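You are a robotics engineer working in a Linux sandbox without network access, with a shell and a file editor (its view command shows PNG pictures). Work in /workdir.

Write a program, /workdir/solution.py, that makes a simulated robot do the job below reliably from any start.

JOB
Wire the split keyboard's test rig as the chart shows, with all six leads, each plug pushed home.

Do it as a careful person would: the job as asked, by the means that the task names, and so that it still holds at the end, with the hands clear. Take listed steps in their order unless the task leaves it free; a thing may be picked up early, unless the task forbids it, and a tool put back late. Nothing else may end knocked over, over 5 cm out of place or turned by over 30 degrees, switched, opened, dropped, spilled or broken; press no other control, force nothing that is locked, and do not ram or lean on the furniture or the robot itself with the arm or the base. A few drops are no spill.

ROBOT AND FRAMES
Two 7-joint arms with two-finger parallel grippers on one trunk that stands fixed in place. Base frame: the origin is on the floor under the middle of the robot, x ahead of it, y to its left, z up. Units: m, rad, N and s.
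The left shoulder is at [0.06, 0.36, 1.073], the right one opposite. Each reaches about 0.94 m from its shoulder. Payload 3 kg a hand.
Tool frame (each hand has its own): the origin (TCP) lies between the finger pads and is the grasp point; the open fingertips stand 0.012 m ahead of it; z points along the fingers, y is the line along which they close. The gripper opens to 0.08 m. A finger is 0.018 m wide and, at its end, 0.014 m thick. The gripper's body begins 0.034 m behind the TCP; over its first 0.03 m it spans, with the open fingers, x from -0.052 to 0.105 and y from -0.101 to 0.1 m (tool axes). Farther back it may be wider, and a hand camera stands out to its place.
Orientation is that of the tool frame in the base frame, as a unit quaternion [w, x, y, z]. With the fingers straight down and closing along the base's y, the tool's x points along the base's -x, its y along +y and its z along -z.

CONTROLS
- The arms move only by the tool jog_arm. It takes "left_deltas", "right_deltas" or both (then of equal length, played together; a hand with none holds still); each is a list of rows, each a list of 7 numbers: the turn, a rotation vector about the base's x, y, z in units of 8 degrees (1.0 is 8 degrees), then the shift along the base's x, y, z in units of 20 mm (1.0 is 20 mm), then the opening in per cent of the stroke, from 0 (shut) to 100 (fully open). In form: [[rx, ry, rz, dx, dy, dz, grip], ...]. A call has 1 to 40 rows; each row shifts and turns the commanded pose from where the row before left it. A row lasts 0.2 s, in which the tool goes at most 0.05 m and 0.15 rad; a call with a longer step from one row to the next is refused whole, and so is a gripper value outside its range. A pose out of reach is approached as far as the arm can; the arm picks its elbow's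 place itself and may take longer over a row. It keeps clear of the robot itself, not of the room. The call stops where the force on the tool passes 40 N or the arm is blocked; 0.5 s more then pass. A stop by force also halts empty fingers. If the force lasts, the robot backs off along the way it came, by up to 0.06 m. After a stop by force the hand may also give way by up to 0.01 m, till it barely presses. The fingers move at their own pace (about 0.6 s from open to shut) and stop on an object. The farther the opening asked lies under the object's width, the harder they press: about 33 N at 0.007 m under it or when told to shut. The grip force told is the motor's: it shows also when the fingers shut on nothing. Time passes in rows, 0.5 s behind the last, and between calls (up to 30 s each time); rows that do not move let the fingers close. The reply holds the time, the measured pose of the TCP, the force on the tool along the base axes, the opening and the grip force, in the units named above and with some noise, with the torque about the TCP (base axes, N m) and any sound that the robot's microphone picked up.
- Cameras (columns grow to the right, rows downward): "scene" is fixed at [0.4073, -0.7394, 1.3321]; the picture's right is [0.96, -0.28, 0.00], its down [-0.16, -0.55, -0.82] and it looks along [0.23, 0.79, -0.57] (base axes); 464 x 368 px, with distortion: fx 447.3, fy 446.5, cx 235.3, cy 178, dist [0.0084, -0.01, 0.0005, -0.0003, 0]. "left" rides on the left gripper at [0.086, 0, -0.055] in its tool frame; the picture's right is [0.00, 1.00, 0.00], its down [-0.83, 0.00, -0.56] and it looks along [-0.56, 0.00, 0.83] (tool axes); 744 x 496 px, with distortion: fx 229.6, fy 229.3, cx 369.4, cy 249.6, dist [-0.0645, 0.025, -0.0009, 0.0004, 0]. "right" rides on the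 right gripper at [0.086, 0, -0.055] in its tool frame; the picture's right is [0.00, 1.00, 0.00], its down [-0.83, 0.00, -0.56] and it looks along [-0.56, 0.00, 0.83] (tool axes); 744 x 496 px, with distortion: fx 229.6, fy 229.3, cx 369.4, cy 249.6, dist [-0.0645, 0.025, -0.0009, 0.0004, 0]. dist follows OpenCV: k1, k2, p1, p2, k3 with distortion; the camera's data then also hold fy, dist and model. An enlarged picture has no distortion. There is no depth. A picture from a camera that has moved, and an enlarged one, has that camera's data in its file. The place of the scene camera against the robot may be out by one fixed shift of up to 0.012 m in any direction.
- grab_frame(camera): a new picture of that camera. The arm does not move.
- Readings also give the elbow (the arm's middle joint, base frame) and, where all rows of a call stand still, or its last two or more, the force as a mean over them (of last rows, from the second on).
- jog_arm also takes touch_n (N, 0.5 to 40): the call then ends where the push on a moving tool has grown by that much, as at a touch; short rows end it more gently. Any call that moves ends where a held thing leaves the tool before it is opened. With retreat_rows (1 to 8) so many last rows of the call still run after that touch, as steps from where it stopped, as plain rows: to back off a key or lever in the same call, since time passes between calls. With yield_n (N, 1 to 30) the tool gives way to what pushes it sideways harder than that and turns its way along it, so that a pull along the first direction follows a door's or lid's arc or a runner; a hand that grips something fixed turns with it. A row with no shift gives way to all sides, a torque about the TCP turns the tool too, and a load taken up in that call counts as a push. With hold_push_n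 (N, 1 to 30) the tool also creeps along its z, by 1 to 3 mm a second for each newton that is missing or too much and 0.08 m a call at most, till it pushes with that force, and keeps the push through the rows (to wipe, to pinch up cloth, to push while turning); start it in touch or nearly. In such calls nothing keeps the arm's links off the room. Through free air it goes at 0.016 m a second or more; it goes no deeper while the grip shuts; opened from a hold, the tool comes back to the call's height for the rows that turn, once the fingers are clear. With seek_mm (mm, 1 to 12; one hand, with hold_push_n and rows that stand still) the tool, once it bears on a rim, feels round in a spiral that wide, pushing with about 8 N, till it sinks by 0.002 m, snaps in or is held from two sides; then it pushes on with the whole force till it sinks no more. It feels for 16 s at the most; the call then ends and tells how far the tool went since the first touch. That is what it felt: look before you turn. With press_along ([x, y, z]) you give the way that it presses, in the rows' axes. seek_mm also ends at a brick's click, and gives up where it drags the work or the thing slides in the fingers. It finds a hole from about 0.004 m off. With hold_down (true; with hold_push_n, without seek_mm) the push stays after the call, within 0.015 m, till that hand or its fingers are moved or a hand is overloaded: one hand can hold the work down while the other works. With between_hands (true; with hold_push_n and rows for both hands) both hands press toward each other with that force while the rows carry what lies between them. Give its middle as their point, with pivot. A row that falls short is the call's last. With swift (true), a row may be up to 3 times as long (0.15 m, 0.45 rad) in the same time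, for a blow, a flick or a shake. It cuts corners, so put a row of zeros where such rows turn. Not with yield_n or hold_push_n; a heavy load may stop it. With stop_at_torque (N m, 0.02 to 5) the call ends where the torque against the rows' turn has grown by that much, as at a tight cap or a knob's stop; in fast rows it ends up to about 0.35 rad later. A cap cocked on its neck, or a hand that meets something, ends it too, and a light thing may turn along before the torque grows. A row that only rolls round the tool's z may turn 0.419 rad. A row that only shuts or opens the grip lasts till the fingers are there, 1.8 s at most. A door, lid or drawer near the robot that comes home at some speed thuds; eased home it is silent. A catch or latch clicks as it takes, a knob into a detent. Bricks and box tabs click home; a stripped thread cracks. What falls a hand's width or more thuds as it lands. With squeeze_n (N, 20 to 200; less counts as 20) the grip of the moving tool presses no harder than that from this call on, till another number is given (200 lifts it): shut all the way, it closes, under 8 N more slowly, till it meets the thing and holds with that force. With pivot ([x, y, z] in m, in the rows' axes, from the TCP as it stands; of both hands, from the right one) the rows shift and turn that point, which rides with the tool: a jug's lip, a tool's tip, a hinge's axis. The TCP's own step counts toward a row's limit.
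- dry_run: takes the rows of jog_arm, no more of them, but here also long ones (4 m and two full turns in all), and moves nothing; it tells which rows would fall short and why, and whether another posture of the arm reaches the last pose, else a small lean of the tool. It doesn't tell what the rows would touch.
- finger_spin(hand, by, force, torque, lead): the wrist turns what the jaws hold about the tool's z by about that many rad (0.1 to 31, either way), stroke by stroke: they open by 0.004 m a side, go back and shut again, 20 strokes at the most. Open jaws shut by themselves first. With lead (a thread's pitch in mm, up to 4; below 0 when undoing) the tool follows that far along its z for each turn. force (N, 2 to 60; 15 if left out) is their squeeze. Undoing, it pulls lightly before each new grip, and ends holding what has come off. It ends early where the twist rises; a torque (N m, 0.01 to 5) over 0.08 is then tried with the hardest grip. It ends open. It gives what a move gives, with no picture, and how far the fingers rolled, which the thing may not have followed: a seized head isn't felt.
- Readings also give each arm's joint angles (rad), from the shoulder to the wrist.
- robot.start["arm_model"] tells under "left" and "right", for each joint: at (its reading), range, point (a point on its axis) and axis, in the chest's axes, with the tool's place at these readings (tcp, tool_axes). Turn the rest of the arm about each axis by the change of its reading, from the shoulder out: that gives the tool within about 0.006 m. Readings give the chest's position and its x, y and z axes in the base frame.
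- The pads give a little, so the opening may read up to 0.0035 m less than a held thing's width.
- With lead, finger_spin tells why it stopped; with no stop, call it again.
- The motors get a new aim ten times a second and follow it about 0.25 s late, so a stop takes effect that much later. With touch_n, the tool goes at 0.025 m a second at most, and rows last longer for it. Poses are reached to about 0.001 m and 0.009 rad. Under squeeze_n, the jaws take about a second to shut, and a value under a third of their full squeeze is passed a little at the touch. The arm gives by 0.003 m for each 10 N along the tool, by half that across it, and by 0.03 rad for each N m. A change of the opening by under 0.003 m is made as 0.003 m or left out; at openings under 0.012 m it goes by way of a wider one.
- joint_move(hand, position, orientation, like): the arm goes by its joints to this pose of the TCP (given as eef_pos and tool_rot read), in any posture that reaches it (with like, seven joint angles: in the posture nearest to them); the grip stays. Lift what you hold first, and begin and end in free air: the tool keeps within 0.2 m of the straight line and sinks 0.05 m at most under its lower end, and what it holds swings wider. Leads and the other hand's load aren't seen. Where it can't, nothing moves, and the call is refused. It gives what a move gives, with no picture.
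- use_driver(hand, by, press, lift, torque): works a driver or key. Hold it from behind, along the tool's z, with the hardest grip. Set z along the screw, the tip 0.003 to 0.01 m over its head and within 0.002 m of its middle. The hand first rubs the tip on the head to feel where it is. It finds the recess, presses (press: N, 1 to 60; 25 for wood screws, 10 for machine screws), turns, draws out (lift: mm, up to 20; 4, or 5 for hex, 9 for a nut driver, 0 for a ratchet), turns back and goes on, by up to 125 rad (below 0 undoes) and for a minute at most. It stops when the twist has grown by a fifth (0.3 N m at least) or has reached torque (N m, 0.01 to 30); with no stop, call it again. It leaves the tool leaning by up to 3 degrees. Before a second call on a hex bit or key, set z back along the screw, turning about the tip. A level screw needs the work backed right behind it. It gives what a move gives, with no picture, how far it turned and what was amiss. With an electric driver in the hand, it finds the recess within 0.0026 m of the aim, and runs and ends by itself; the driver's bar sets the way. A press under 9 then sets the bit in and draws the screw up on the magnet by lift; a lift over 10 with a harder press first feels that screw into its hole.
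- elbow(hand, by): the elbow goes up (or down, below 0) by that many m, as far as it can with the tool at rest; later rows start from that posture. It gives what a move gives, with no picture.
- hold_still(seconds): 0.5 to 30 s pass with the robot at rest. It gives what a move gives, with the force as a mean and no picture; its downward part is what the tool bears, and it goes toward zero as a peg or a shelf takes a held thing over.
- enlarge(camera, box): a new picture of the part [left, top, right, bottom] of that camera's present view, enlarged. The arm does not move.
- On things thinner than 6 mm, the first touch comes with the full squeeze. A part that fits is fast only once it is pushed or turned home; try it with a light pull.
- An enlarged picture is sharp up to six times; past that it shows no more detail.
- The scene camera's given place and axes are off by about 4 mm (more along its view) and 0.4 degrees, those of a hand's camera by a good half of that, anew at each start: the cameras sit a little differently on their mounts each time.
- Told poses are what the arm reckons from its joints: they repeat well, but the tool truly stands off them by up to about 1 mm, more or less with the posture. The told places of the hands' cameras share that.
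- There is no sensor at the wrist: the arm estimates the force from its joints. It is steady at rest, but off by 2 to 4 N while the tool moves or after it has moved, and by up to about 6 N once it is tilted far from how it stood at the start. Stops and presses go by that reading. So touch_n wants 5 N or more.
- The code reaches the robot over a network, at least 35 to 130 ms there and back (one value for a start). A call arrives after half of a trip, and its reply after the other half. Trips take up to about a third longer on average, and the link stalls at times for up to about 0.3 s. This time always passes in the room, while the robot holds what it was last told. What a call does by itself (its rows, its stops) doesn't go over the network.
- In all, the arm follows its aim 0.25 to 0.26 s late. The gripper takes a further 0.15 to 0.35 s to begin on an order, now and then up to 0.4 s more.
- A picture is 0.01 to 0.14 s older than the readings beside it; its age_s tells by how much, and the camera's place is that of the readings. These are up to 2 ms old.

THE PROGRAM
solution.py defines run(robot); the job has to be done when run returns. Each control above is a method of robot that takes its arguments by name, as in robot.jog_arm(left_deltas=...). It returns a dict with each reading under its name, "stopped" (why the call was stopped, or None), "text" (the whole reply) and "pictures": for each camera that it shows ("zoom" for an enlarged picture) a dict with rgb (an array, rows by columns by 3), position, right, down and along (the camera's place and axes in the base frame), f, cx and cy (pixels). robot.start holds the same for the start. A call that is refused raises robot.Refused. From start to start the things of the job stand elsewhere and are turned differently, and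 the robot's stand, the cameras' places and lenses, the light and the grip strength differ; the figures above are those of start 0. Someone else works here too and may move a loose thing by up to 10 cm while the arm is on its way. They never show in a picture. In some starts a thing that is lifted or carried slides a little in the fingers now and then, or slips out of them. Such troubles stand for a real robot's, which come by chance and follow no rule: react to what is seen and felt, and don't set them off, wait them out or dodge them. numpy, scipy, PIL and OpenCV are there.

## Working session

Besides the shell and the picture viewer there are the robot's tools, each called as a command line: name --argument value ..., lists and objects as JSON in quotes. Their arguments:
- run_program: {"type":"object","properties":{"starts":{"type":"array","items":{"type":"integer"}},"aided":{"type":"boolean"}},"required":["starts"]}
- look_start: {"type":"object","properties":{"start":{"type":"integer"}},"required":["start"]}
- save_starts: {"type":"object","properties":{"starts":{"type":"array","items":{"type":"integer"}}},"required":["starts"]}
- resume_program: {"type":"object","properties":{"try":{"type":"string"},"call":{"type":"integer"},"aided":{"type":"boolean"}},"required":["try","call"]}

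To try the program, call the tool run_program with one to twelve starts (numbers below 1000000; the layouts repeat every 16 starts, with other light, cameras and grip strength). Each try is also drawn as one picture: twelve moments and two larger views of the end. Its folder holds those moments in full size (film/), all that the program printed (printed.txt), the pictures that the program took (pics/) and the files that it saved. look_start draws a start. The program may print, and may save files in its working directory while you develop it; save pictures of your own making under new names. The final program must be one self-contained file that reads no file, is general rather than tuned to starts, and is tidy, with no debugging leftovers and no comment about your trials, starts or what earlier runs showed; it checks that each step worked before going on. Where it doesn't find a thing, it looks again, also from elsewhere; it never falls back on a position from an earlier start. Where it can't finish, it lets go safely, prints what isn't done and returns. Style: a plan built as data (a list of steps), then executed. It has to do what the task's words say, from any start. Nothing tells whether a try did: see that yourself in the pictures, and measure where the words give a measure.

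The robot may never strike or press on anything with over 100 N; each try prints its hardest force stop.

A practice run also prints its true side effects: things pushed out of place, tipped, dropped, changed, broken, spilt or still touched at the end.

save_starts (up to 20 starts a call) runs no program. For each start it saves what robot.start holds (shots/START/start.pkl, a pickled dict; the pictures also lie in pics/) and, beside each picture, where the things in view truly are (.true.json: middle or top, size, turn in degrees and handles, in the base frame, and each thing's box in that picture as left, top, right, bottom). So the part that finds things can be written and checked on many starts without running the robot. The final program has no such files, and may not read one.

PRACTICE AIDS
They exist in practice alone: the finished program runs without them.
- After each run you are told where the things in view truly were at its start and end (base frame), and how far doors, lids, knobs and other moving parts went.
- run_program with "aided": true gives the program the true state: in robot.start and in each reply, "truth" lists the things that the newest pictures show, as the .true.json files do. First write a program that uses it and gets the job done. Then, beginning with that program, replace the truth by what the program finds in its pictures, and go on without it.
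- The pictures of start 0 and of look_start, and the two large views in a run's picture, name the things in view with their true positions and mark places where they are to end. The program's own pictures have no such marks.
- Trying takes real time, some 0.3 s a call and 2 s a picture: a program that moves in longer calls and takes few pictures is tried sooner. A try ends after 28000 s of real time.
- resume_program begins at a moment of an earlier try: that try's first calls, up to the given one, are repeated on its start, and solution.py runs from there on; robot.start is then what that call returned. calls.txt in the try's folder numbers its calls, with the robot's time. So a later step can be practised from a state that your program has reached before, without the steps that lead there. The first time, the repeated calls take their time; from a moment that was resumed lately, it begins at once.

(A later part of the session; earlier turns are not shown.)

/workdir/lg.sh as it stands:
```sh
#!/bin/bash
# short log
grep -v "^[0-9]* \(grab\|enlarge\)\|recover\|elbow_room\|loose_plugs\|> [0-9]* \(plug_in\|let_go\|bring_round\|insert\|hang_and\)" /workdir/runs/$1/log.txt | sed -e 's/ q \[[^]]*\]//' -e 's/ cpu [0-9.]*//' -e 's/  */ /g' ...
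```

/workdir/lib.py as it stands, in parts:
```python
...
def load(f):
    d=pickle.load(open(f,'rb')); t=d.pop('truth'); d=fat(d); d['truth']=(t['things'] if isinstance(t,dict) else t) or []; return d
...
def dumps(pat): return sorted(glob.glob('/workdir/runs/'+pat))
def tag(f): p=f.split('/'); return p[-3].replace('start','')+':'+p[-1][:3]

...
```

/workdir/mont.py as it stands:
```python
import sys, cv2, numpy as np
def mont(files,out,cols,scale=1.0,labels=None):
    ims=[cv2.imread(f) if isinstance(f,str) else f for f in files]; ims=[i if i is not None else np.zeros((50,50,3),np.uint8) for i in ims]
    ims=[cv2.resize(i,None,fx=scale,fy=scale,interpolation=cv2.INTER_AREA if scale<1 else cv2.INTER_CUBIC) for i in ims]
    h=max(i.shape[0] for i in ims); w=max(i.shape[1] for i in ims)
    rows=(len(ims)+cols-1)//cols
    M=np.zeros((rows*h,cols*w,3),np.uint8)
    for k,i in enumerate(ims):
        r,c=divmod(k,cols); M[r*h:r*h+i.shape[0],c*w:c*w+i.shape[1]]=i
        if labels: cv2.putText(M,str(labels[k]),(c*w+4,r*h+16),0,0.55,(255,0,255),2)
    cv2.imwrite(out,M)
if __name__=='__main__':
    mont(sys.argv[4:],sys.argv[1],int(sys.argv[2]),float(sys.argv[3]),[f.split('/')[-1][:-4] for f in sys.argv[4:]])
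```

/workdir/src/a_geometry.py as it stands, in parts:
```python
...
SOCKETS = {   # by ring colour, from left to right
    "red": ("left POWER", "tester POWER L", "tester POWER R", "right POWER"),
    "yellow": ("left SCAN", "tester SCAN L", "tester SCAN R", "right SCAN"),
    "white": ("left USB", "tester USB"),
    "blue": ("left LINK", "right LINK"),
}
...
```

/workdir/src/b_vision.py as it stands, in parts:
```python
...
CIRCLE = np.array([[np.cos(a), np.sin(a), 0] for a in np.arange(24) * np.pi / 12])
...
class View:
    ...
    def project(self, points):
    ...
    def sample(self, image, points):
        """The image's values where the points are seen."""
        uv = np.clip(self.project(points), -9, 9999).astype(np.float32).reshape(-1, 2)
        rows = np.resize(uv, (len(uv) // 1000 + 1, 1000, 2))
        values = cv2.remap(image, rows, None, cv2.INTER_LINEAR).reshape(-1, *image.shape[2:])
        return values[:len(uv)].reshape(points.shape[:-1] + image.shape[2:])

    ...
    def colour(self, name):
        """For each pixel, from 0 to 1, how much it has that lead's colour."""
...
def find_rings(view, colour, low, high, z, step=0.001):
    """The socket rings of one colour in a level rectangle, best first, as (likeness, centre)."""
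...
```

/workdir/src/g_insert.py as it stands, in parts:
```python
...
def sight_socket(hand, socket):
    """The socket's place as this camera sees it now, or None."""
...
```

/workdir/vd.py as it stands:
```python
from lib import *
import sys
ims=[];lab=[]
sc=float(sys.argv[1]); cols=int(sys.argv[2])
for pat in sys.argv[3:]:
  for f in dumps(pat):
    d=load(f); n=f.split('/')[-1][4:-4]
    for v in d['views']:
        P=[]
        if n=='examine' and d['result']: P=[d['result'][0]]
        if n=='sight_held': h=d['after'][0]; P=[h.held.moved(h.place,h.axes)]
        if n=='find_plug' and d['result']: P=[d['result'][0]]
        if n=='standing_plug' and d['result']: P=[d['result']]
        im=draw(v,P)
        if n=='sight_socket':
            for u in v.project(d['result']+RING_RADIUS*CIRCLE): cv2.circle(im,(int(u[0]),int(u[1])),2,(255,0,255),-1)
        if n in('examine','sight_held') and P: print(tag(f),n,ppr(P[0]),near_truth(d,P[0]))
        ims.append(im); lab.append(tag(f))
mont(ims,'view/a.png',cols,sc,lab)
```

run_program --starts '[47,43,44,33]' --aided true

```text
start 47: the program ran to its end; ended at 1586 s after 1026 calls; force stops 3, the hardest at 40 N; side effects: none; picture: runs/012_start47/film.png
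truly, at the start (base frame, m): yellow scan lead middle [0.452, 0.216, 0.743]; yellow plug middle [0.561, 0.205, 0.745], turned -107.0 degrees; yellow plug middle [0.548, 0.165, 0.745], turned -107.0 degrees; red power lead middle [0.408, -0.048, 0.742]; red plug middle [0.51, -0.016, 0.746], turned -83.0 degrees; red plug middle [0.514, -0.057, 0.746], turned -84.0 degrees; blue link lead middle [0.497, -0.063, 0.743]; blue plug middle [0.58, 0.008, 0.745], turned -60.0 degrees; blue plug middle [0.601, -0.028, 0.745], turned -67.0 degrees; white usb lead middle [0.513, -0.124, 0.746]; white plug middle [0.613, -0.084, 0.744], turned -74.0 degrees; white plug middle [0.618, -0.124, 0.744], turned -84.0 degrees; red power lead middle [0.495, -0.238, 0.743]; red plug middle [0.597, -0.21, 0.746], turned -86.0 degrees; red plug middle [0.6, -0.252, 0.746], turned -86.0 degrees; yellow scan lead middle [0.389, -0.182, 0.739]
truly, at the end (base frame, m): yellow scan lead middle [0.7, 0.064, 0.817]; yellow plug middle [0.691, -0.015, 0.791], turned 80.0 degrees; yellow plug middle [0.691, 0.122, 0.791], turned 3.0 degrees; red power lead middle [0.757, 0.072, 0.821]; red plug middle [0.691, 0.162, 0.793], turned -76.0 degrees; red plug middle [0.733, -0.036, 0.793], turned 105.0 degrees; blue link lead middle [0.693, -0.064, 0.813]; blue plug middle [0.691, 0.04, 0.791], turned 96.0 degrees; blue plug middle [0.691, -0.16, 0.791], turned -56.0 degrees; white usb lead middle [0.718, 0.037, 0.814]; white plug middle [0.691, -0.059, 0.795], turned 90.0 degrees; white plug middle [0.691, 0.08, 0.794], turned 89.0 degrees; red power lead middle [0.763, -0.19, 0.822]; red plug middle [0.691, -0.277, 0.794], turned 67.0 degrees; red plug middle [0.733, -0.084, 0.793], turned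 101.0 degrees; yellow scan lead middle [0.716, -0.18, 0.818]
All six leads are plugged in.

start 43: the program ran to its end; ended at 1214 s after 744 calls; force stops 0; side effects: rig scan lead b is still touched; picture: runs/012_start43/film.png
truly, at the start (base frame, m): yellow scan lead middle [0.513, 0.236, 0.743]; yellow plug middle [0.624, 0.224, 0.745], turned -124.0 degrees; yellow plug middle [0.6, 0.189, 0.745], turned -124.0 degrees; red power lead middle [0.464, 0.059, 0.743]; red plug middle [0.568, 0.086, 0.746], turned -87.0 degrees; red plug middle [0.57, 0.044, 0.746], turned -87.0 degrees; blue link lead middle [0.475, -0.003, 0.743]; blue plug middle [0.583, 0.01, 0.745], turned -94.0 degrees; blue plug middle [0.58, -0.031, 0.745], turned -94.0 degrees; white usb lead middle [0.521, -0.102, 0.742]; white plug middle [0.623, -0.073, 0.744], turned -86.0 degrees; white plug middle [0.626, -0.115, 0.744], turned -86.0 degrees; red power lead middle [0.49, -0.245, 0.743]; red plug middle [0.586, -0.198, 0.746], turned -75.0 degrees; red plug middle [0.596, -0.238, 0.746], turned -75.0 degrees; yellow scan lead middle [0.511, -0.351, 0.743]
truly, at the end (base frame, m): yellow scan lead middle [0.687, 0.089, 0.803]; yellow plug middle [0.691, -0.015, 0.791], turned 85.0 degrees; yellow plug middle [0.695, 0.126, 0.791], turned 99.0 degrees; red power lead middle [0.76, 0.066, 0.814]; red plug middle [0.733, -0.036, 0.793], turned 82.0 degrees; red plug middle [0.696, 0.166, 0.794], turned -25.0 degrees; blue link lead middle [0.475, -0.003, 0.743]; blue plug middle [0.583, 0.01, 0.745], turned -94.0 degrees; blue plug middle [0.58, -0.031, 0.745], turned -94.0 degrees; white usb lead middle [0.708, -0.023, 0.807]; white plug middle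 [0.691, -0.06, 0.794], turned 90.0 degrees; white plug middle [0.696, 0.084, 0.794], turned -91.0 degrees; red power lead middle [0.76, -0.182, 0.814]; red plug middle [0.691, -0.277, 0.793], turned -162.0 degrees; red plug middle [0.733, -0.084, 0.793], turned 100.0 degrees; yellow scan lead middle [0.751, -0.168, 0.82]
experiment over

start 44: the program ran to its end; ended at 1451 s after 861 calls; force stops 0; side effects: rig left is still touched; rig link lead b is still touched; rig scan lead is still touched; picture: runs/012_start44/film.png
truly, at the start (base frame, m): yellow scan lead middle [0.473, 0.079, 0.742]; yellow plug middle [0.575, 0.117, 0.745], turned -81.0 degrees; yellow plug middle [0.582, 0.076, 0.745], turned -81.0 degrees; red power lead middle [0.574, 0.035, 0.743]; red plug middle [0.681, 0.053, 0.746], turned -99.0 degrees; red plug middle [0.674, 0.012, 0.746], turned -99.0 degrees; blue link lead middle [0.541, -0.046, 0.743]; blue plug middle [0.649, -0.029, 0.745], turned -93.0 degrees; blue plug middle [0.647, -0.071, 0.745], turned -93.0 degrees; white usb lead middle [0.551, -0.206, 0.742]; white plug middle [0.642, -0.151, 0.744], turned -71.0 degrees; white plug middle [0.656, -0.191, 0.744], turned -71.0 degrees; red power lead middle [0.468, -0.177, 0.742]; red plug middle [0.573, -0.158, 0.746], turned -91.0 degrees; red plug middle [0.572, -0.2, 0.746], turned -90.0 degrees; yellow scan lead middle [0.508, -0.306, 0.743]
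truly, at the end (base frame, m): yellow scan lead middle [0.761, 0.018, 0.816]; yellow plug middle [0.741, -0.065, 0.791], turned 82.0 degrees; yellow plug middle [0.747, 0.081, 0.791], turned 96.0 degrees; red power lead middle [0.813, 0.022, 0.814]; red plug middle [0.783, -0.086, 0.793], turned 81.0 degrees; red plug middle [0.749, 0.121, 0.794], turned 7.0 degrees; blue link lead middle [0.686, -0.067, 0.767]; blue plug middle [0.526, -0.149, 0.746], turned -66.0 degrees; blue plug middle [0.75, 0.0, 0.789], turned 89.0 degrees; white usb lead middle [0.757, -0.067, 0.802]; white plug middle [0.741, -0.109, 0.795], turned 88.0 degrees; white plug middle [0.745, 0.038, 0.794], turned -95.0 degrees; red power lead middle [0.798, -0.251, 0.811]; red plug middle [0.783, -0.134, 0.793], turned 81.0 degrees; yellow scan lead middle [0.768, -0.234, 0.819]; yellow plug middle [0.741, -0.282, 0.791], turned -153.0 degrees
experiment over

start 33: the program ran to its end; ended at 415 s after 233 calls; force stops 0; side effects: rig power lead b is still touched; picture: runs/012_start33/film.png
truly, at the start (base frame, m): yellow scan lead middle [0.616, 0.353, 0.743]; yellow plug middle [0.718, 0.391, 0.745], turned -81.0 degrees; yellow plug middle [0.724, 0.349, 0.745], turned -81.0 degrees; red power lead middle [0.62, 0.246, 0.744]; red plug middle [0.725, 0.272, 0.746], turned -83.0 degrees; red plug middle [0.725, 0.233, 0.746], turned -93.0 degrees; blue link lead middle [0.614, 0.191, 0.744]; blue plug middle [0.717, 0.157, 0.745], turned -116.0 degrees; blue plug middle [0.697, 0.122, 0.745], turned -124.0 degrees; white usb lead middle [0.567, 0.025, 0.742]; white plug middle [0.663, 0.071, 0.744], turned -75.0 degrees; white plug middle [0.674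, 0.031, 0.744], turned -75.0 degrees; red power lead middle [0.571, -0.04, 0.743]; red plug middle [0.677, -0.025, 0.746], turned -94.0 degrees; red plug middle [0.674, -0.067, 0.746], turned -94.0 degrees; yellow scan lead middle [0.618, -0.124, 0.743]
truly, at the end (base frame, m): yellow scan lead middle [0.616, 0.353, 0.743]; yellow plug middle [0.718, 0.391, 0.745], turned -81.0 degrees; yellow plug middle [0.724, 0.349, 0.745], turned -81.0 degrees; red power lead middle [0.858, 0.217, 0.812]; red plug middle [0.833, 0.114, 0.793], turned 105.0 degrees; red plug middle [0.791, 0.312, 0.793], turned 8.0 degrees; blue link lead middle [0.616, 0.224, 0.744]; blue plug middle [0.7, 0.18, 0.746], turned 72.0 degrees; blue plug middle [0.696, 0.143, 0.746], turned 43.0 degrees; white usb lead middle [0.567, 0.025, 0.742]; white plug middle [0.663, 0.071, 0.744], turned -75.0 degrees; white plug middle [0.674, 0.031, 0.744], turned -75.0 degrees; red power lead middle [0.764, 0.016, 0.782]; red plug middle [0.596, -0.039, 0.746], turned -80.0 degrees; red plug middle [0.837, 0.066, 0.797], turned 94.0 degrees; yellow scan lead middle [0.618, -0.124, 0.743]
experiment over
```

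```bash
cd /workdir && cat > pr.py <<'E'
import glob,json,sys,numpy as np
for f in sorted(glob.glob('runs/%s*/log.txt'%sys.argv[1])):
    print(f)
    for l in open(f):
        if l.startswith('PROBE'):
            w=l.split(' ',6); r=np.array(json.loads(w[6]))
            print(w[1][:3],w[2][:14].ljust(14),w[3][0],'rim',w[5].rjust(4),'| %3.1f |'%r[0,4],' '.join('%3.1f'%abs(v) for v in r[1:7,4]),'|',' '.join('%3.1f'%abs(v) for v in r[7:,4]))
        elif l.startswith('SEEK'): print('      ',' '.join(l.split()[2:])[:150].replace('gain, or is held from two sides','').replace('it sank and bears a',''))
        elif l.startswith('HOME'): print('       home',' '.join(l.split()[2:]))
E
python pr.py 012
```

```text
runs/012_start33/log.txt
red tester_POWER_L l rim  2.3 | 0.6 | 1.6 1.7 1.8 2.2 1.5 0.5 | 0.9 1.9 1.1 1.6 0.6 1.6 1.6 1.9
       c [ 0.3 -0.1] off [-1.9 0.5] end [-0.3 0.4] depth 7.2 dt 17 None [ 2.9 -3.4 7.6]
       home end [0. 0.3] depth 12.0
red left_POWER     l rim  0.4 | 2.2 | 1.6 1.4 0.5 1.9 2.0 1.6 | 0.6 0.7 0.4 1.6 2.0 1.7 0.3 0.4
       c [0.3 0.2] off [-2. 0.] end [-1.2 -1.2] depth 5.5 dt 9 s; the commanded pose is now the measured one [ 3.8 0.2 -2.1]
       home end [-0.9 -0.6] depth 10.4
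red tester_POWER_R l rim  1.0 | 1.1 | 1.2 1.4 1.6 1.7 0.1 2.0 | 0.5 1.4 0.8 1.5 2.1 1.8 1.0 0.3
       c [-0.1 0. ] off [-0. -2.] end [ 1.1 -0.1] depth 5.9 dt 14 s; the commanded pose is now the measured one [ 1.4 0. -0.2]
runs/012_start43/log.txt
red tester_POWER_L l rim  0.3 | 0.0 | 0.3 1.9 0.3 2.1 0.6 0.4 | 0.4 0.5 1.7 1.3 1.8 1.3 1.2 1.2
       c [ 0.1 -0.1] off [-1.9 0.5] end [-4.1 -0.6] depth 5.8 dt 10 s; the commanded pose is now the measured one [ 2. 1.6 -0.9]
       home end [-1.3 -0.5] depth 10.8
red left_POWER     l rim  0.2 | 1.5 | 2.1 0.3 1.1 1.8 1.6 0.3 | 0.1 2.2 1.7 0.6 0.3 0.9 0.5 0.7
       c [0.6 0.2] off [-2. 0.] end [1.9 0.3] depth 5.1 dt 8 s; the commanded pose is now the measured one [ 4.2 2.1 -2.8]
       home end [1.6 0.2] depth 9.7
red tester_POWER_R r rim  1.1 | 1.1 | 0.7 0.1 0.8 1.4 0.8 0.3 | 0.9 1.0 0.8 0.0 2.0 0.5 0.3 0.3
       c [-0.5 -0.1] off [-0. -2.] end [ 0.2 -0.4] depth 4.9 dt 6 s; the commanded pose is now the measured one [-0.4 0.6 4. ]
       home end [ 0.2 -0.3] depth 9.9
red right_POWER    r rim  2.8 | -0.3 | 0.1 0.1 0.2 1.5 1.3 0.1 | 0.7 0.6 0.6 0.5 2.6 1.1 1.2 0.4
       c [-1. -0.7] off [ 1.7 -1. ] end [ 0.7 -0.2] depth 5.1 dt 7 s; the commanded pose is now the measured one [-2. -2.1 5.2]
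       home end [ 0.6 -0.4] depth 9.8
whi tester_USB     r rim -2.9 | 0.0 | 0.3 0.1 0.1 0.2 1.3 0.9 | 0.0 0.3 0.2 0.0 0.1 0.0 0.7 0.4
       c [ 0.1 -1.1] off [2. 0.] end [0.7 0.2] depth 3.9 dt 6 s; the commanded pose is now the measured one [-2.1 -0.4 4.4]
       home end [0.8 0.1] depth 9.0
whi left_USB       r rim -2.0 | 1.5 | 0.4 0.0 1.9 1.3 0.9 1.7 | 0.6 0.1 0.1 0.3 0.2 0.5 0.0 0.4
       c [ 0.2 -0. ] off [1.4 1.4] end [1. 0.5] depth 4.5 dt 11 s; the commanded pose is now the measured one [-0.6 -1.8 4.1]
       home end [0.9 0.8] depth 9.1
yel tester_SCAN_L  l rim  0.7 | 1.5 | 1.4 1.3 1.9 3.4 1.3 1.4 | 0.4 0.6 1.3 1.0 0.7 1.5 0.1 0.5
       c [-0.5 -0.1] off [ 0.5 -1.9] end [ 0.2 -0.2] depth 9.2 dt 4 s; the commanded pose is now the measured one [ 0.7 -0.2 -0.7]
       home end [ 0.3 -0.4] depth 14.4
yel left_SCAN      l rim  0.1 | 2.3 | 1.2 2.7 3.3 1.4 1.5 1.2 | 0.5 0.7 3.1 1.4 0.0 0.1 0.0 0.3
       c [0.1 0.6] off [ 1.7 -1. ] end [0.2 0.1] depth 9.1 dt 4 s; the commanded pose is now the measured one [ 1.9 1.1 -1.7]
       home end [ 0.1 -0.1] depth 14.3
yel tester_SCAN_R  r rim -0.1 | 2.7 | 0.8 0.8 2.0 2.9 3.0 1.3 | 0.1 0.0 0.1 1.6 1.4 0.8 0.3 0.5
       c [-0.4 0.1] off [0.5 1.9] end [-0.3 0.3] depth 8.8 dt 4 s; the commanded pose is now the measured one [ 0.1 -1. 2.3]
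       home end [0.3 0. ] depth 14.0
yel right_SCAN     r rim  3.7 | 3.4 | 1.0 0.5 3.1 3.0 2.5 0.9 | 0.0 0.3 0.1 0.2 1.2 1.0 1.0 0.4
       c [-0.2 -0. ] off [-0.5 1.9] end [-0.3 -0.2] depth 7.2 dt 8 s; the commanded pose is now the measured one [-1. -1. 1.9]
runs/012_start44/log.txt
red tester_POWER_L r rim  2.1 | 1.6 | 1.3 1.8 2.4 2.1 1.5 0.4 | 0.5 0.6 1.4 0.9 0.7 1.4 0.7 1.8
       c [0. 0.1] off [-1.9 0.5] end [ 0.2 -0.7] depth 6.2 dt 10 s; the commanded pose is now the measured one [-2.7 0.3 1.3]
       home end [ 0.7 -0.1] depth 11.2
red left_POWER     r rim  1.1 | 0.1 | 0.1 0.1 1.0 2.0 2.4 0.1 | 1.1 0.4 1.1 0.4 0.6 1.1 0.3 2.5
       c [ 0.3 -0.3] off [-2. 0.] end [0.3 1. ] depth 5.5 dt 8 s; the commanded pose is now the measured one [-3.4 -2.8 2.4]
       home end [0.1 0.6] depth 10.4
red tester_POWER_R r rim  2.7 | 0.1 | 2.0 1.6 2.1 1.0 2.2 1.9 | 0.4 0.5 0.5 2.0 1.7 0.4 1.8 1.2
       c [0.6 0.1] off [-0. -2.] end [ 0.3 -0.7] depth 6.3 dt 10 s; the commanded pose is now the measured one [-4. -0.1 2.2]
       home end [ 1.6 -0.3] depth 11.0
red right_POWER    r rim  1.1 | 1.4 | 0.6 1.5 1.8 2.2 2.1 0.2 | 0.5 1.0 0.7 0.6 0.5 0.6 1.6 2.6
       c [ 0.4 -0.7] off [ 1.7 -1. ] end [-1. -0.] depth 6.4 dt 13 s; the commanded pose is now the measured one [-3.8 -0.3 -0.1]
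       home end [-0.9 0.2] depth 11.1
whi tester_USB     r rim -0.8 | 1.3 | 0.2 0.1 0.4 1.2 1.7 0.7 | 1.1 0.3 0.3 0.0 0.2 0.5 1.4 0.6
       c [ 0.1 -0.2] off [2. 0.] end [-0.3 0.4] depth 4.7 dt 12 s; the commanded pose is now the measured one [-1.6 -2. 0.7]
       home end [0.1 0.2] depth 8.7
whi left_USB       r rim  0.4 | 0.1 | 1.7 0.1 1.0 1.6 1.5 1.1 | 0.5 0.4 0.0 0.3 0.1 0.1 0.0 2.1
       c [ 0.1 -0.3] off [1.4 1.4] end [ 0.7 -0.5] depth 4.2 dt 9 s; the commanded pose is now the measured one [-2.2 0.1 0.3]
       home end [ 1.1 -0.4] depth 8.9
yel tester_SCAN_L  l rim  2.4 | 2.5 | 0.7 0.4 1.1 2.4 2.3 2.2 | 0.5 0.1 0.0 0.1 0.2 3.0 1.9 0.2
       c [-0. -1.2] off [ 0.5 -1.9] end [-0.3 -0.4] depth 8.8 dt 5 s; the commanded pose is now the measured one [-1.7 -0.7 -1.2]
       home end [ 0.4 -0.8] depth 14.5
yel left_SCAN      l rim  0.5 | 2.9 | 1.2 1.5 2.3 2.9 2.2 1.8 | 0.3 1.1 1.0 1.5 3.4 1.1 0.0 0.9
       c [-0.4 -0.1] off [ 1.7 -1. ] end [ 0.1 -0.3] depth 9.3 dt 4 s; the commanded pose is now the measured one [-3.1 0.6 -0.6]
       home end [ 1. -0.2] depth 14.3
yel tester_SCAN_R  r rim  2.5 | 0.5 | 0.1 0.6 0.6 2.8 1.0 0.6 | 0.2 0.2 0.5 1.1 2.4 0.7 0.1 0.1
       c [-1.1 0.1] off [0.5 1.9] end [-0.2 0.6] depth 9.1 dt 4 s; the commanded pose is now the measured one [-2.2 -0.8 2.7]
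       home end [0.6 0.6] depth 14.4
yel right_SCAN     r rim  2.1 | 1.2 | 0.1 0.5 1.2 2.8 0.7 0.6 | 0.0 0.0 0.1 1.4 3.0 1.6 0.0 0.1
       c [-1. 0.1] off [-0.5 1.9] end [-0.3 -0. ] depth 8.7 dt 3 s; the commanded pose is now the measured one [-1.7 -1.5 2.3]
       home end [0.8 0. ] depth 15.1
blu left_LINK      r rim -0.4 | 0.3 | 0.5 0.5 0.4 0.5 0.5 0.4 | 0.3 0.5 0.5 0.5 0.4 0.6 0.4 0.6
       c [-0.2 -1.5] off [ 1. -1.7] end [-1. 2.6] depth 2.8 dt 17 None [-4.3 0.8 8.5]
runs/012_start47/log.txt
red tester_POWER_L r rim  1.8 | 0.2 | 0.5 1.8 1.7 1.9 2.6 1.9 | 0.9 0.8 1.8 2.2 2.3 1.6 1.1 1.0
       c [-0.1 0.6] off [-1.9 0.5] end [-0.8 -1.3] depth 6.3 dt 10 s; the commanded pose is now the measured one [-2.7 2.1 3.9]
       home end [-0.3 -0.3] depth 11.4
red left_POWER     r rim  1.1 | 0.1 | 1.6 0.3 1.8 1.8 0.0 0.8 | 0.5 0.4 1.3 2.3 1.2 1.2 1.4 1.1
       c [0.2 0.1] off [-2. 0.] end [-0.9 -0.1] depth 5.5 dt 6 s; the commanded pose is now the measured one [-3.5 2.6 5.9]
       home end [-0.9 0.3] depth 10.5
red tester_POWER_R r rim  0.9 | 0.2 | 0.3 2.0 1.4 1.5 0.2 0.2 | 0.6 0.4 1.1 1.2 2.0 1.7 0.3 0.9
       c [-0.2 0.4] off [-0. -2.] end [-1.1 -1.6] depth 5.9 dt 10 s; the commanded pose is now the measured one [-2.8 1.1 3.8]
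       home end [-0.3 -0.7] depth 10.7
red right_POWER    r rim  2.6 | 0.6 | 0.4 0.9 1.5 2.3 2.0 0.5 | 1.1 1.2 1.1 1.5 1.9 2.2 0.8 1.3
       c [-0.1 -0.1] off [ 1.7 -1. ] end [ 0.3 -0.6] depth 5.2 dt 8 s; the commanded pose is now the measured one [-3.6 1.9 4.7]
       home end [ 0. -0.2] depth 10.2
whi tester_USB     r rim -0.9 | -0.3 | 0.2 0.4 1.3 2.1 0.6 0.5 | 0.4 0.2 0.0 0.2 0.3 0.1 0.0 0.2
       c [-0.5 0.3] off [2. 0.] end [2. 1.] depth 4.1 dt 8 s; the commanded pose is now the measured one [-3.5 1.8 3.5]
       home end [2.3 0.7] depth 9.2
whi left_USB       r rim -0.8 | 1.5 | 0.4 2.0 1.7 1.4 0.0 0.1 | 0.2 0.1 0.3 1.6 1.3 0.3 0.2 0.6
       c [-0.4 0.9] off [1.4 1.4] end [-2.6 -0.4] depth 5.6 dt 13 s; the commanded pose is now the measured one [-3.2 1.1 4.5]
       home end [-2. 0.2] depth 9.9
yel tester_SCAN_L  l rim  3.5 | 1.3 | 0.3 0.5 2.8 3.1 1.4 0.3 | 0.1 0.1 1.3 1.2 3.0 2.8 0.1 0.2
       c [-1. -0.2] off [ 0.5 -1.9] end [-0.2 -0.3] depth 8.9 dt 3 s; the commanded pose is now the measured one [-3.7 4.1 1.9]
       home end [ 0.1 -0.3] depth 14.3
yel left_SCAN      l rim  0.8 | 0.8 | 0.2 0.8 1.3 2.9 0.6 0.4 | 0.0 0.0 0.0 2.5 2.7 1.2 0.2 0.1
       c [-0.9 -0.3] off [ 1.7 -1. ] end [-0.3 -0.1] depth 8.7 dt 5 s; the commanded pose is now the measured one [-2. 3.6 2.5]
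       home end [ 0.5 -0.1] depth 14.1
yel tester_SCAN_R  r rim  2.2 | 1.0 | 0.1 0.3 1.5 1.4 1.3 0.4 | 0.0 0.1 0.1 1.9 3.4 1.6 0.2 0.1
       c [-1.6 0.4] off [0.5 1.9] end [0.4 0.1] depth 8.9 dt 6 s; the commanded pose is now the measured one [-2.8 1.8 4.3]
       home end [0.6 0. ] depth 14.4
yel right_SCAN     r rim  1.3 | 0.1 | 0.1 0.0 0.1 1.8 2.0 0.0 | 0.3 0.2 0.2 1.5 2.4 0.3 0.0 0.0
       c [-1.5 0.6] off [-0.5 1.9] end [-0.4 0.3] depth 8.4 dt 3 s; the commanded pose is now the measured one [-4.1 1.7 5.9]
       home end [-0.1 0.2] depth 12.7
blu left_LINK      r rim  1.1 | 2.0 | 0.6 0.9 3.1 3.1 3.0 2.9 | 0.1 0.1 0.0 1.5 1.3 0.4 0.4 0.7
       c [-0.5 0. ] off [ 1. -1.7] end [-0.3 -0.2] depth 8.6 dt 5 s; the commanded pose is now the measured one [-4. 1.3 4. ]
       home end [ 0.2 -0.2] depth 13.6
blu right_LINK     r rim  1.4 | 0.9 | 0.5 0.5 1.5 1.7 2.4 1.0 | 0.0 0.1 0.6 1.1 3.3 2.6 0.3 0.4
       c [-0.8 0. ] off [-1.7 1. ] end [-0.7 -0.2] depth 8.9 dt 3 s; the commanded pose is now the measured one [-3.8 1.7 4.3]
       home end [ 0.2 -0.1] depth 14.6
```

```bash
cd /workdir && for r in 33 43 44; do echo == $r; ./lg.sh 012_start$r 0 9999 170 | grep -v PROBE | grep -a "sight_\|T[123][0-9]\|SEEK" | tail -7 | sed 's/sight_socket.*->/socket/'; done; ls runs/012_*/obs; python - <<'E'
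import cv2,glob
from mont import mont
fs=[sorted(glob.glob(f'/workdir/runs/012_start{r}/obs/*.jpg'))[-1] for r in (33,43,44)]
mont([cv2.imread(f) for f in fs],'/workdir/view/b.png',3,1.0,fs)
E
python vd.py 0.7 3 $(for r in 33 43 44; do ls runs/012_start$r/dump/*sight_held* | tail -1 | cut -d/ -f2-; done) $(for r in 33 43 44; do ls runs/012_start$r/dump/*sight_socket* | tail -1 | cut -d/ -f2-; done) >/dev/null
```

```text
== 33
 > 191 sight_held [left held([-2.7516 -0.1543 11.6791] ang 62.8 q0.78)] -> None
 > 192 socket [0.833 0.0661 0.7803]
SEEK red c [-0.1 0. ] off [-0. -2.] end [ 1.1 -0.1] depth 5.9 dt 14 s [ 1.4 0. -0.2]
228 t409 jog_a l 17 [0.825, 0.0658, 0.8049] z [ 0.9 0.02 -0.43] gap 0.0107 F [2.3, 1.0, -0.7] STOP: touch T12
229 t411 jog_a l 17 [0.826, 0.0659, 0.804] z [ 0.9 0.02 -0.43] gap 0.0107 F [6.0, 1.0, -0.4] STOP: touch T19
230 t413 jog_a l 17 [0.8267, 0.0658, 0.803] z [ 0.91 0.02 -0.42] gap 0.0107 F [8.5, -0.1, -2.3] STOP: touch T26
231 t415 jog_a l 17 [0.8282, 0.0658, 0.8009] z [ 0.91 0.02 -0.41] gap 0.0107 F [2.8, 1.5, -1.7] STOP: touch T33
== 43
 > 702 sight_held [right held([-1.5496 1.5209 7.3297] ang 80.5 q0.82)] -> None
 > 703 socket [ 0.6901 -0.2328 0.7805]
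SEEK yellow c [-0.2 -0. ] off [-0.5 1.9] end [-0.3 -0.2] depth 7.2 dt 8 s [-1. -1. 1.9]
739 t1208 jog_a r 17 [0.685, -0.231, 0.8066] z [ 0.97 -0.1 -0.22] gap 0.0097 F [-1.6, -1.5, 2.3] STOP: touch T12
740 t1210 jog_a r 17 [0.6849, -0.2309, 0.8066] z [ 0.97 -0.1 -0.21] gap 0.0097 F [-1.8, -2.5, 4.5] STOP: touch T19
741 t1212 jog_a r 17 [0.6854, -0.2306, 0.8057] z [ 0.97 -0.11 -0.21] gap 0.0097 F [-1.3, -1.6, 1.9] STOP: touch T26
742 t1214 jog_a r 17 [0.6861, -0.2312, 0.8017] z [ 0.97 -0.1 -0.21] gap 0.0101 F [-3.0, -2.0, -3.2] STOP: touch T33
== 44
 > 819 sight_held [right held([-4.3901 -0.3594 13.8953] ang 57.4 q0.71)] -> None
 > 820 socket [ 0.7408 -0.0004 0.7794]
SEEK blue c [-0.2 -1.5] off [ 1. -1.7] end [-1. 2.6] depth 2.8 dt 17 None [-4.3 0.8 8.5]
856 t1444 jog_a r 17 [0.735, -0.0001, 0.8103] z [ 0.85 -0.05 -0.53] gap 0.0095 F [-1.6, 1.0, 1.3] STOP: touch T12
857 t1446 jog_a r 17 [0.7386, -0.0004, 0.8048] z [ 0.85 -0.05 -0.52] gap 0.0099 F [-0.3, 0.8, 1.2] STOP: touch T19
858 t1448 jog_a r 17 [0.7424, -0.0004, 0.794] z [ 0.86 -0.06 -0.5 ] gap 0.0103 F [-1.5, -0.9, 2.8] STOP stopped in row 11 (right hand): touch T26
859 t1451 jog_a r 17 [0.7433, 0.0003, 0.794] z [ 0.87 -0.06 -0.49] gap 0.0103 F [-3.7, -0.9, 5.9] STOP: touch T33
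runs/012_start33/obs:
230.jpg
231.jpg

runs/012_start43/obs:
741.jpg
742.jpg

runs/012_start44/obs:
858.jpg
859.jpg
```

View /workdir/view/a.png

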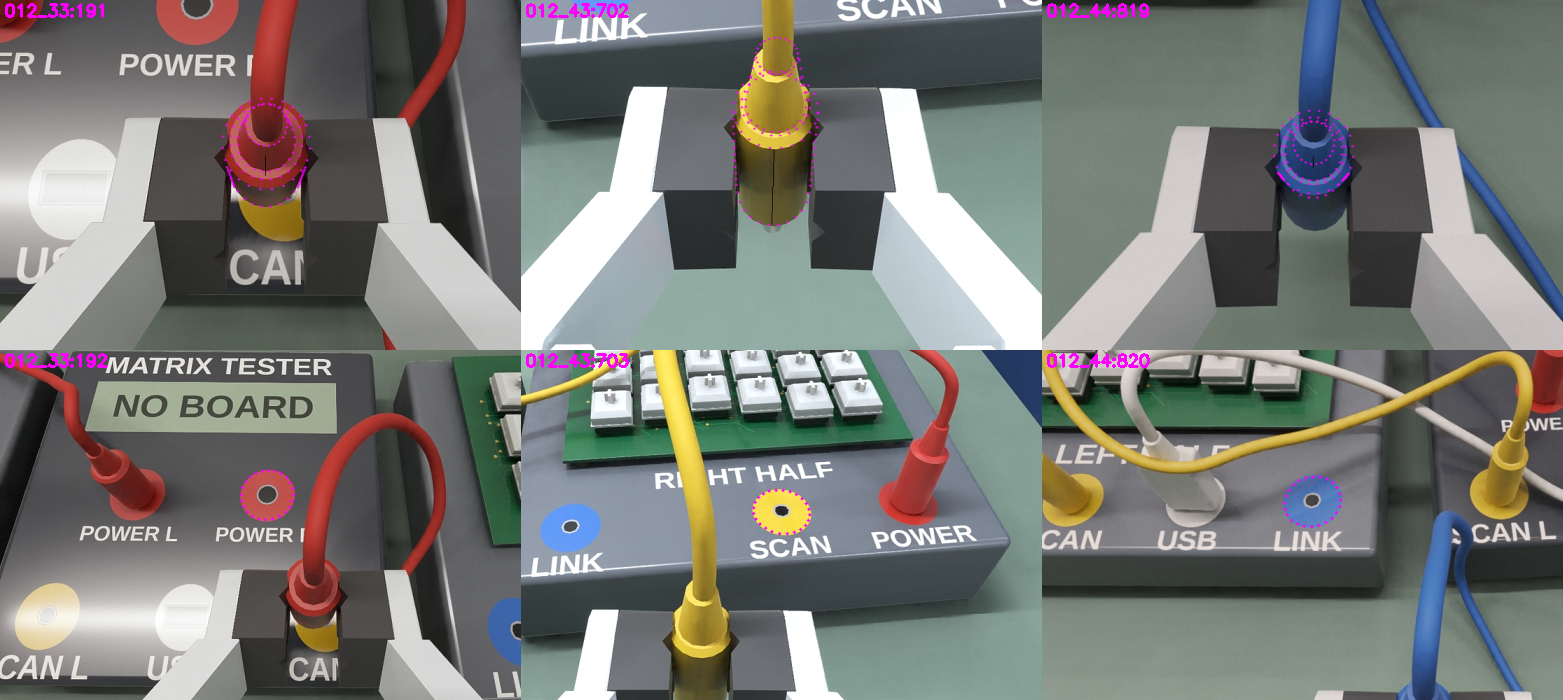

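View /workdir/view/b.png

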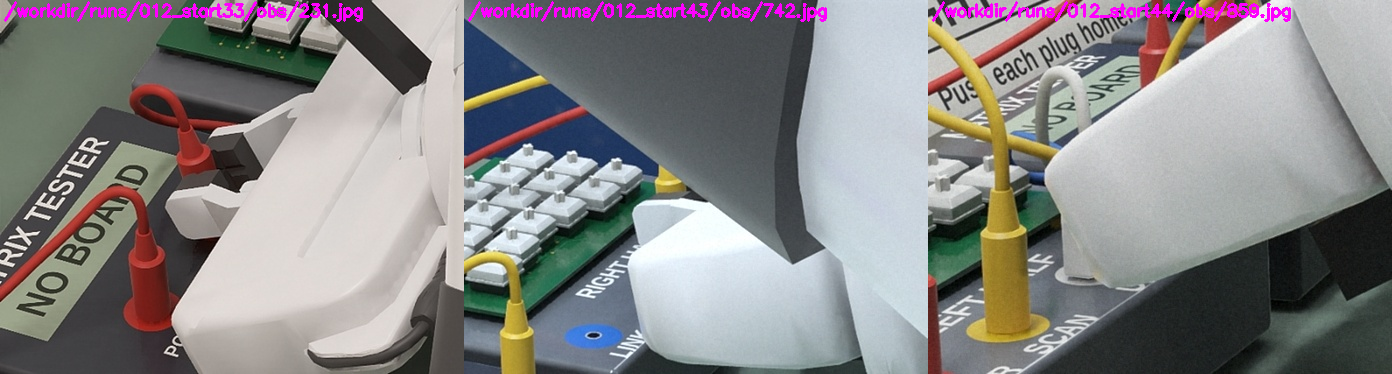

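```bash
cd /workdir && cat t16.py | head -30; for r in 43 44; do grep -a "sight_socket.*left [PSUL]" runs/012_start$r/log.txt | sed 's/sight_socket.*) / /' | cut -c1-80; done; grep -a -B3 "heard: pop" runs/010_start3[35]/log.txt | cut -c6-150 | sed 's/ q \[.*//'
```

```text
from lib import *
import sys
ims=[];lab=[]
for f in dumps('0[01][09]_*/dump/*sight_held*'):
    d=load(f); h=d['args'][0]
    if h.held is None or h.held.colour not in sys.argv[1:] or not d['views']: continue
    v=d['views'][0]; t0=time.time()
    q=measure_held(v,h.held,h.place,h.axes); p=q.moved(h.place,h.axes)
    e=near_truth(d,p)
    print(tag(f),h.held.colour,'was',hpr(h.held),'now',hpr(q),'roll %.1f'%np.degrees(np.arcsin(q.axes[1,2])),None if e is None else e.round(1),'%.1fs'%(time.time()-t0))
    ims.append(draw(v,[p])[:350,150:594]); lab.append(tag(f))
mont(ims,'view/a.png',4,0.9,lab)
  > 126  left POWER] -> None cpu 0.1
  > 130  left POWER] -> [0.6942 0.1647 0.7805] cpu 0.1
  > 393  left USB] -> None cpu 0.1
  > 397  left USB] -> None cpu 0.1
  > 401  left USB] -> None cpu 0.1
  > 537  left SCAN] -> None cpu 0.1
  > 542  left SCAN] -> None cpu 0.2
  > 546  left SCAN] -> [0.6939 0.1244 0.7805] cpu 0.1
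  > 116  left POWER] -> None cpu 0.1
  > 120  left POWER] -> None cpu 0.1
  > 124  left POWER] -> [0.7492 0.1213 0.7794] cpu 0.1
  > 425  left USB] -> None cpu 0.1
  > 429  left USB] -> [0.7442 0.0395 0.7794] cpu 0.1
  > 600  left SCAN] -> None cpu 0.2
  > 605  left SCAN] -> None cpu 0.1
  > 609  left SCAN] -> [0.7457 0.0815 0.7794] cpu 0.1
  > 811  left LINK] -> None cpu 0.1
  > 816  left LINK] -> None cpu 0.2
  > 820  left LINK] -> [ 0.7408 -0.0004  0.7794] cpu 0.1
010_start33/log.txt-  > 184 loose_plugs [. . white] -> [<white [0.6756 0.0301 0.7445] az10 p0.0 r0 q0.99> <white [0.6676 0.0721 0.7445] az10 p0.0
010_start33/log.txt-  > 184 elbow_room [. <white [0.4876 0.4081 0.7445] az60 p0.0 r0 q0.72> 0.7400] -> 0.0025 cpu 0.0
010_start33/log.txt-  > 184 find_plug [. white tester USB] -> [<white [0.4876 0.4081 0.7445] az60 p0.0 r0 q0.72> .] cpu 0.6
010_start33/log.txt:185 t350 jog_a l 8 [0.5748, 0.4231, 0.8375] z [ 0.06  0.11 -0.99] gap 0.08 F [-0.5, -0.7, -0.3]

010_start33/log.txt-== 199 recover [. [plug the white lead into left USB <function _watch.<locals>.g at 0x7f4bca1df920> [white left USB]]]
010_start33/log.txt-  > 199 recover [. [plug the white lead into left USB <function _watch.<locals>.g at 0x7f4bca1df920> [white left USB]]] -> No
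010_start33/log.txt-== 199 plug_in [. white left USB]
010_start33/log.txt:200 t370 jog_a l 19 [0.6322, 0.1606, 0.9104] z [-0.18 -0.   -0.98] gap 0.08 F [1.5, 0.0, -2.0]

010_start35/log.txt-427 t830 jog_a r 9 [0.6814, -0.0794, 0.7551] z [ 0.3  -0.04 -0.95] gap 0.0291 F [-1.2, -0.9, 3.9]
010_start35/log.txt-428 t831 jog_a r 1 [0.6817, -0.078, 0.7557] z [ 0.3  -0.04 -0.95] gap 0.0097 F [-0.3, 1.2, 3.2]
010_start35/log.txt-  > 428 close_on [right held([-3.3776 -0.     13.251 ] ang 71.8 q0.00) <blue [ 0.6888 -0.0793  0.7441] az-7 p0.5 r0 q0.71> [ 
010_start35/log.txt:429 t836 jog_a r 19 [0.5906, -0.142, 1.1585] z [ 0.3  -0.04 -0.95] gap 0.0097 F [-0.5, -0.5, 0.0]
```

```bash
cd /workdir && grep -a -c "sight_socket.*None" runs/012*/log.txt; sed -i "s/if n=='sight_socket':/if n=='sight_socket' and d['result'] is not None:/" vd.py && python vd.py 0.55 4 '012_start43/dump/126_sight_socket.pkl' '012_start43/dump/393_sight_socket.pkl' '012_start43/dump/397_sight_socket.pkl' '012_start43/dump/537_sight_socket.pkl' '012_start44/dump/116_sight_socket.pkl' '012_start44/dump/425_sight_socket.pkl' '012_start44/dump/600_sight_socket.pkl' '012_start44/dump/811_sight_socket.pkl'
```

```text
runs/012_start33/log.txt:2
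runs/012_start43/log.txt:15
runs/012_start44/log.txt:18
runs/012_start47/log.txt:15
```

View /workdir/view/a.png

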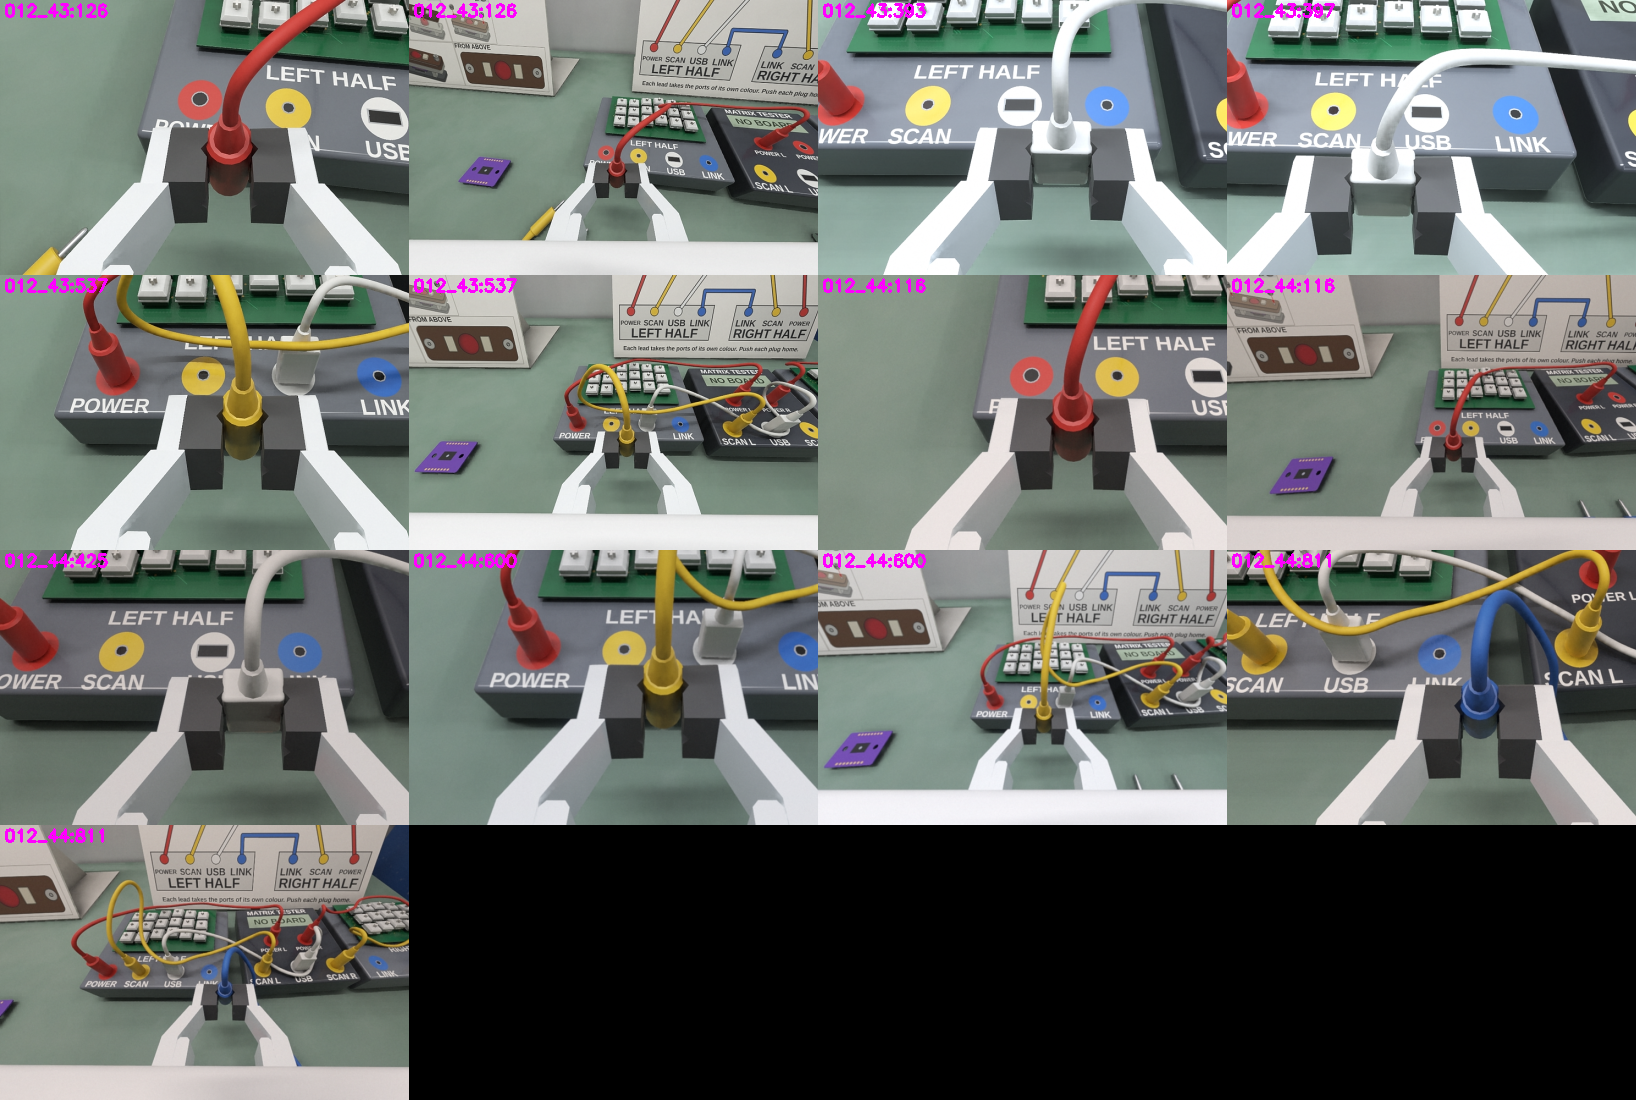

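```bash
cd /workdir && cat > t23.py <<'E'
from lib import *
import sys
ims=[];lab=[]
for f in dumps('012*/dump/*sight_socket*'):
    d=load(f)
    if d['result'] is not None: continue
    v=d['views'][0]; s=d['args'][1]
    sv=load(sorted(glob.glob(f.rsplit('/',1)[0]+'/*survey*'))[0])['after'][0]; k=sv.sockets[s]
    c=[c for c,n in SOCKETS.items() if s in n][0]
    R=find_rings(v,c,k-0.065,k+0.065,k[2],0.0005)
    rim=np.sort(v.sample(v.colour(c),k+0.0078*CIRCLE))
    hid=v.hidden; v.hidden=[]; v.maps={}; R2=find_rings(v,c,k-0.065,k+0.065,k[2],0.0005); v.hidden=hid; v.maps={}
    if len(ims)<6:
        im=v.rgb[:,:,::-1].copy()
        for P in hid: cv2.polylines(im,[cv2.convexHull(v.project(P).astype(np.int32))],True,(255,0,255))
        ims.append(im); lab.append(tag(f))
    if int(tag(f)[-3:])<450: print(tag(f),s,[(round(float(l),2),((p-k)*1000).round(1)[:2].tolist()) for l,p in R],rim[:3].round(2),[(round(float(l),2)) for l,p in R2])
mont(ims,'view/a.png',3,0.6,lab)
E
python t23.py
```

```text
012_33:121 left POWER [] [0. 0. 0.] [0.77]
012_33:125 left POWER [] [1. 1. 1.] [0.94, 0.83]
012_43:126 left POWER [] [0. 0. 0.] [0.88, 0.77]
012_43:255 right POWER [] [0. 0. 0.] [0.75, 0.74]
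012_43:259 right POWER [(0.76, [-0.5, -0.2])] [1. 1. 1.] [0.82, 0.76]
012_43:326 tester USB [] [0. 0. 0.] [0.78]
012_43:330 tester USB [(0.75, [-0.3, 0.3])] [1. 1. 1.] [0.75]
012_43:393 left USB [] [0. 0. 0.] [0.8]
012_43:397 left USB [(0.79, [-0.3, -0.1])] [1. 1. 1.] [0.79]
012_43:401 left USB [] [1. 1. 1.] []
012_44:116 left POWER [] [0. 0. 0.] [0.95, 0.82]
012_44:120 left POWER [] [1. 1. 1.] [0.82]
012_44:287 right POWER [] [0. 0. 0.] [0.72]
012_44:291 right POWER [] [0. 0. 0.] [0.88, 0.78]
012_44:295 right POWER [(0.76, [0.5, -1.0])] [1. 1. 1.] [0.77, 0.76]
012_44:358 tester USB [] [0. 0. 0.] [0.76]
012_44:362 tester USB [(0.74, [-0.2, -0.1])] [1. 1. 1.] [0.74]
012_44:366 tester USB [(0.77, [-0.1, -0.7])] [0.72 0.8  0.89] [0.77]
012_44:425 left USB [] [0. 0. 0.] [0.85]
012_47:258 left POWER [] [0. 0. 0.] [0.93, 0.79]
012_47:389 right POWER [] [0. 0. 0.] []
```

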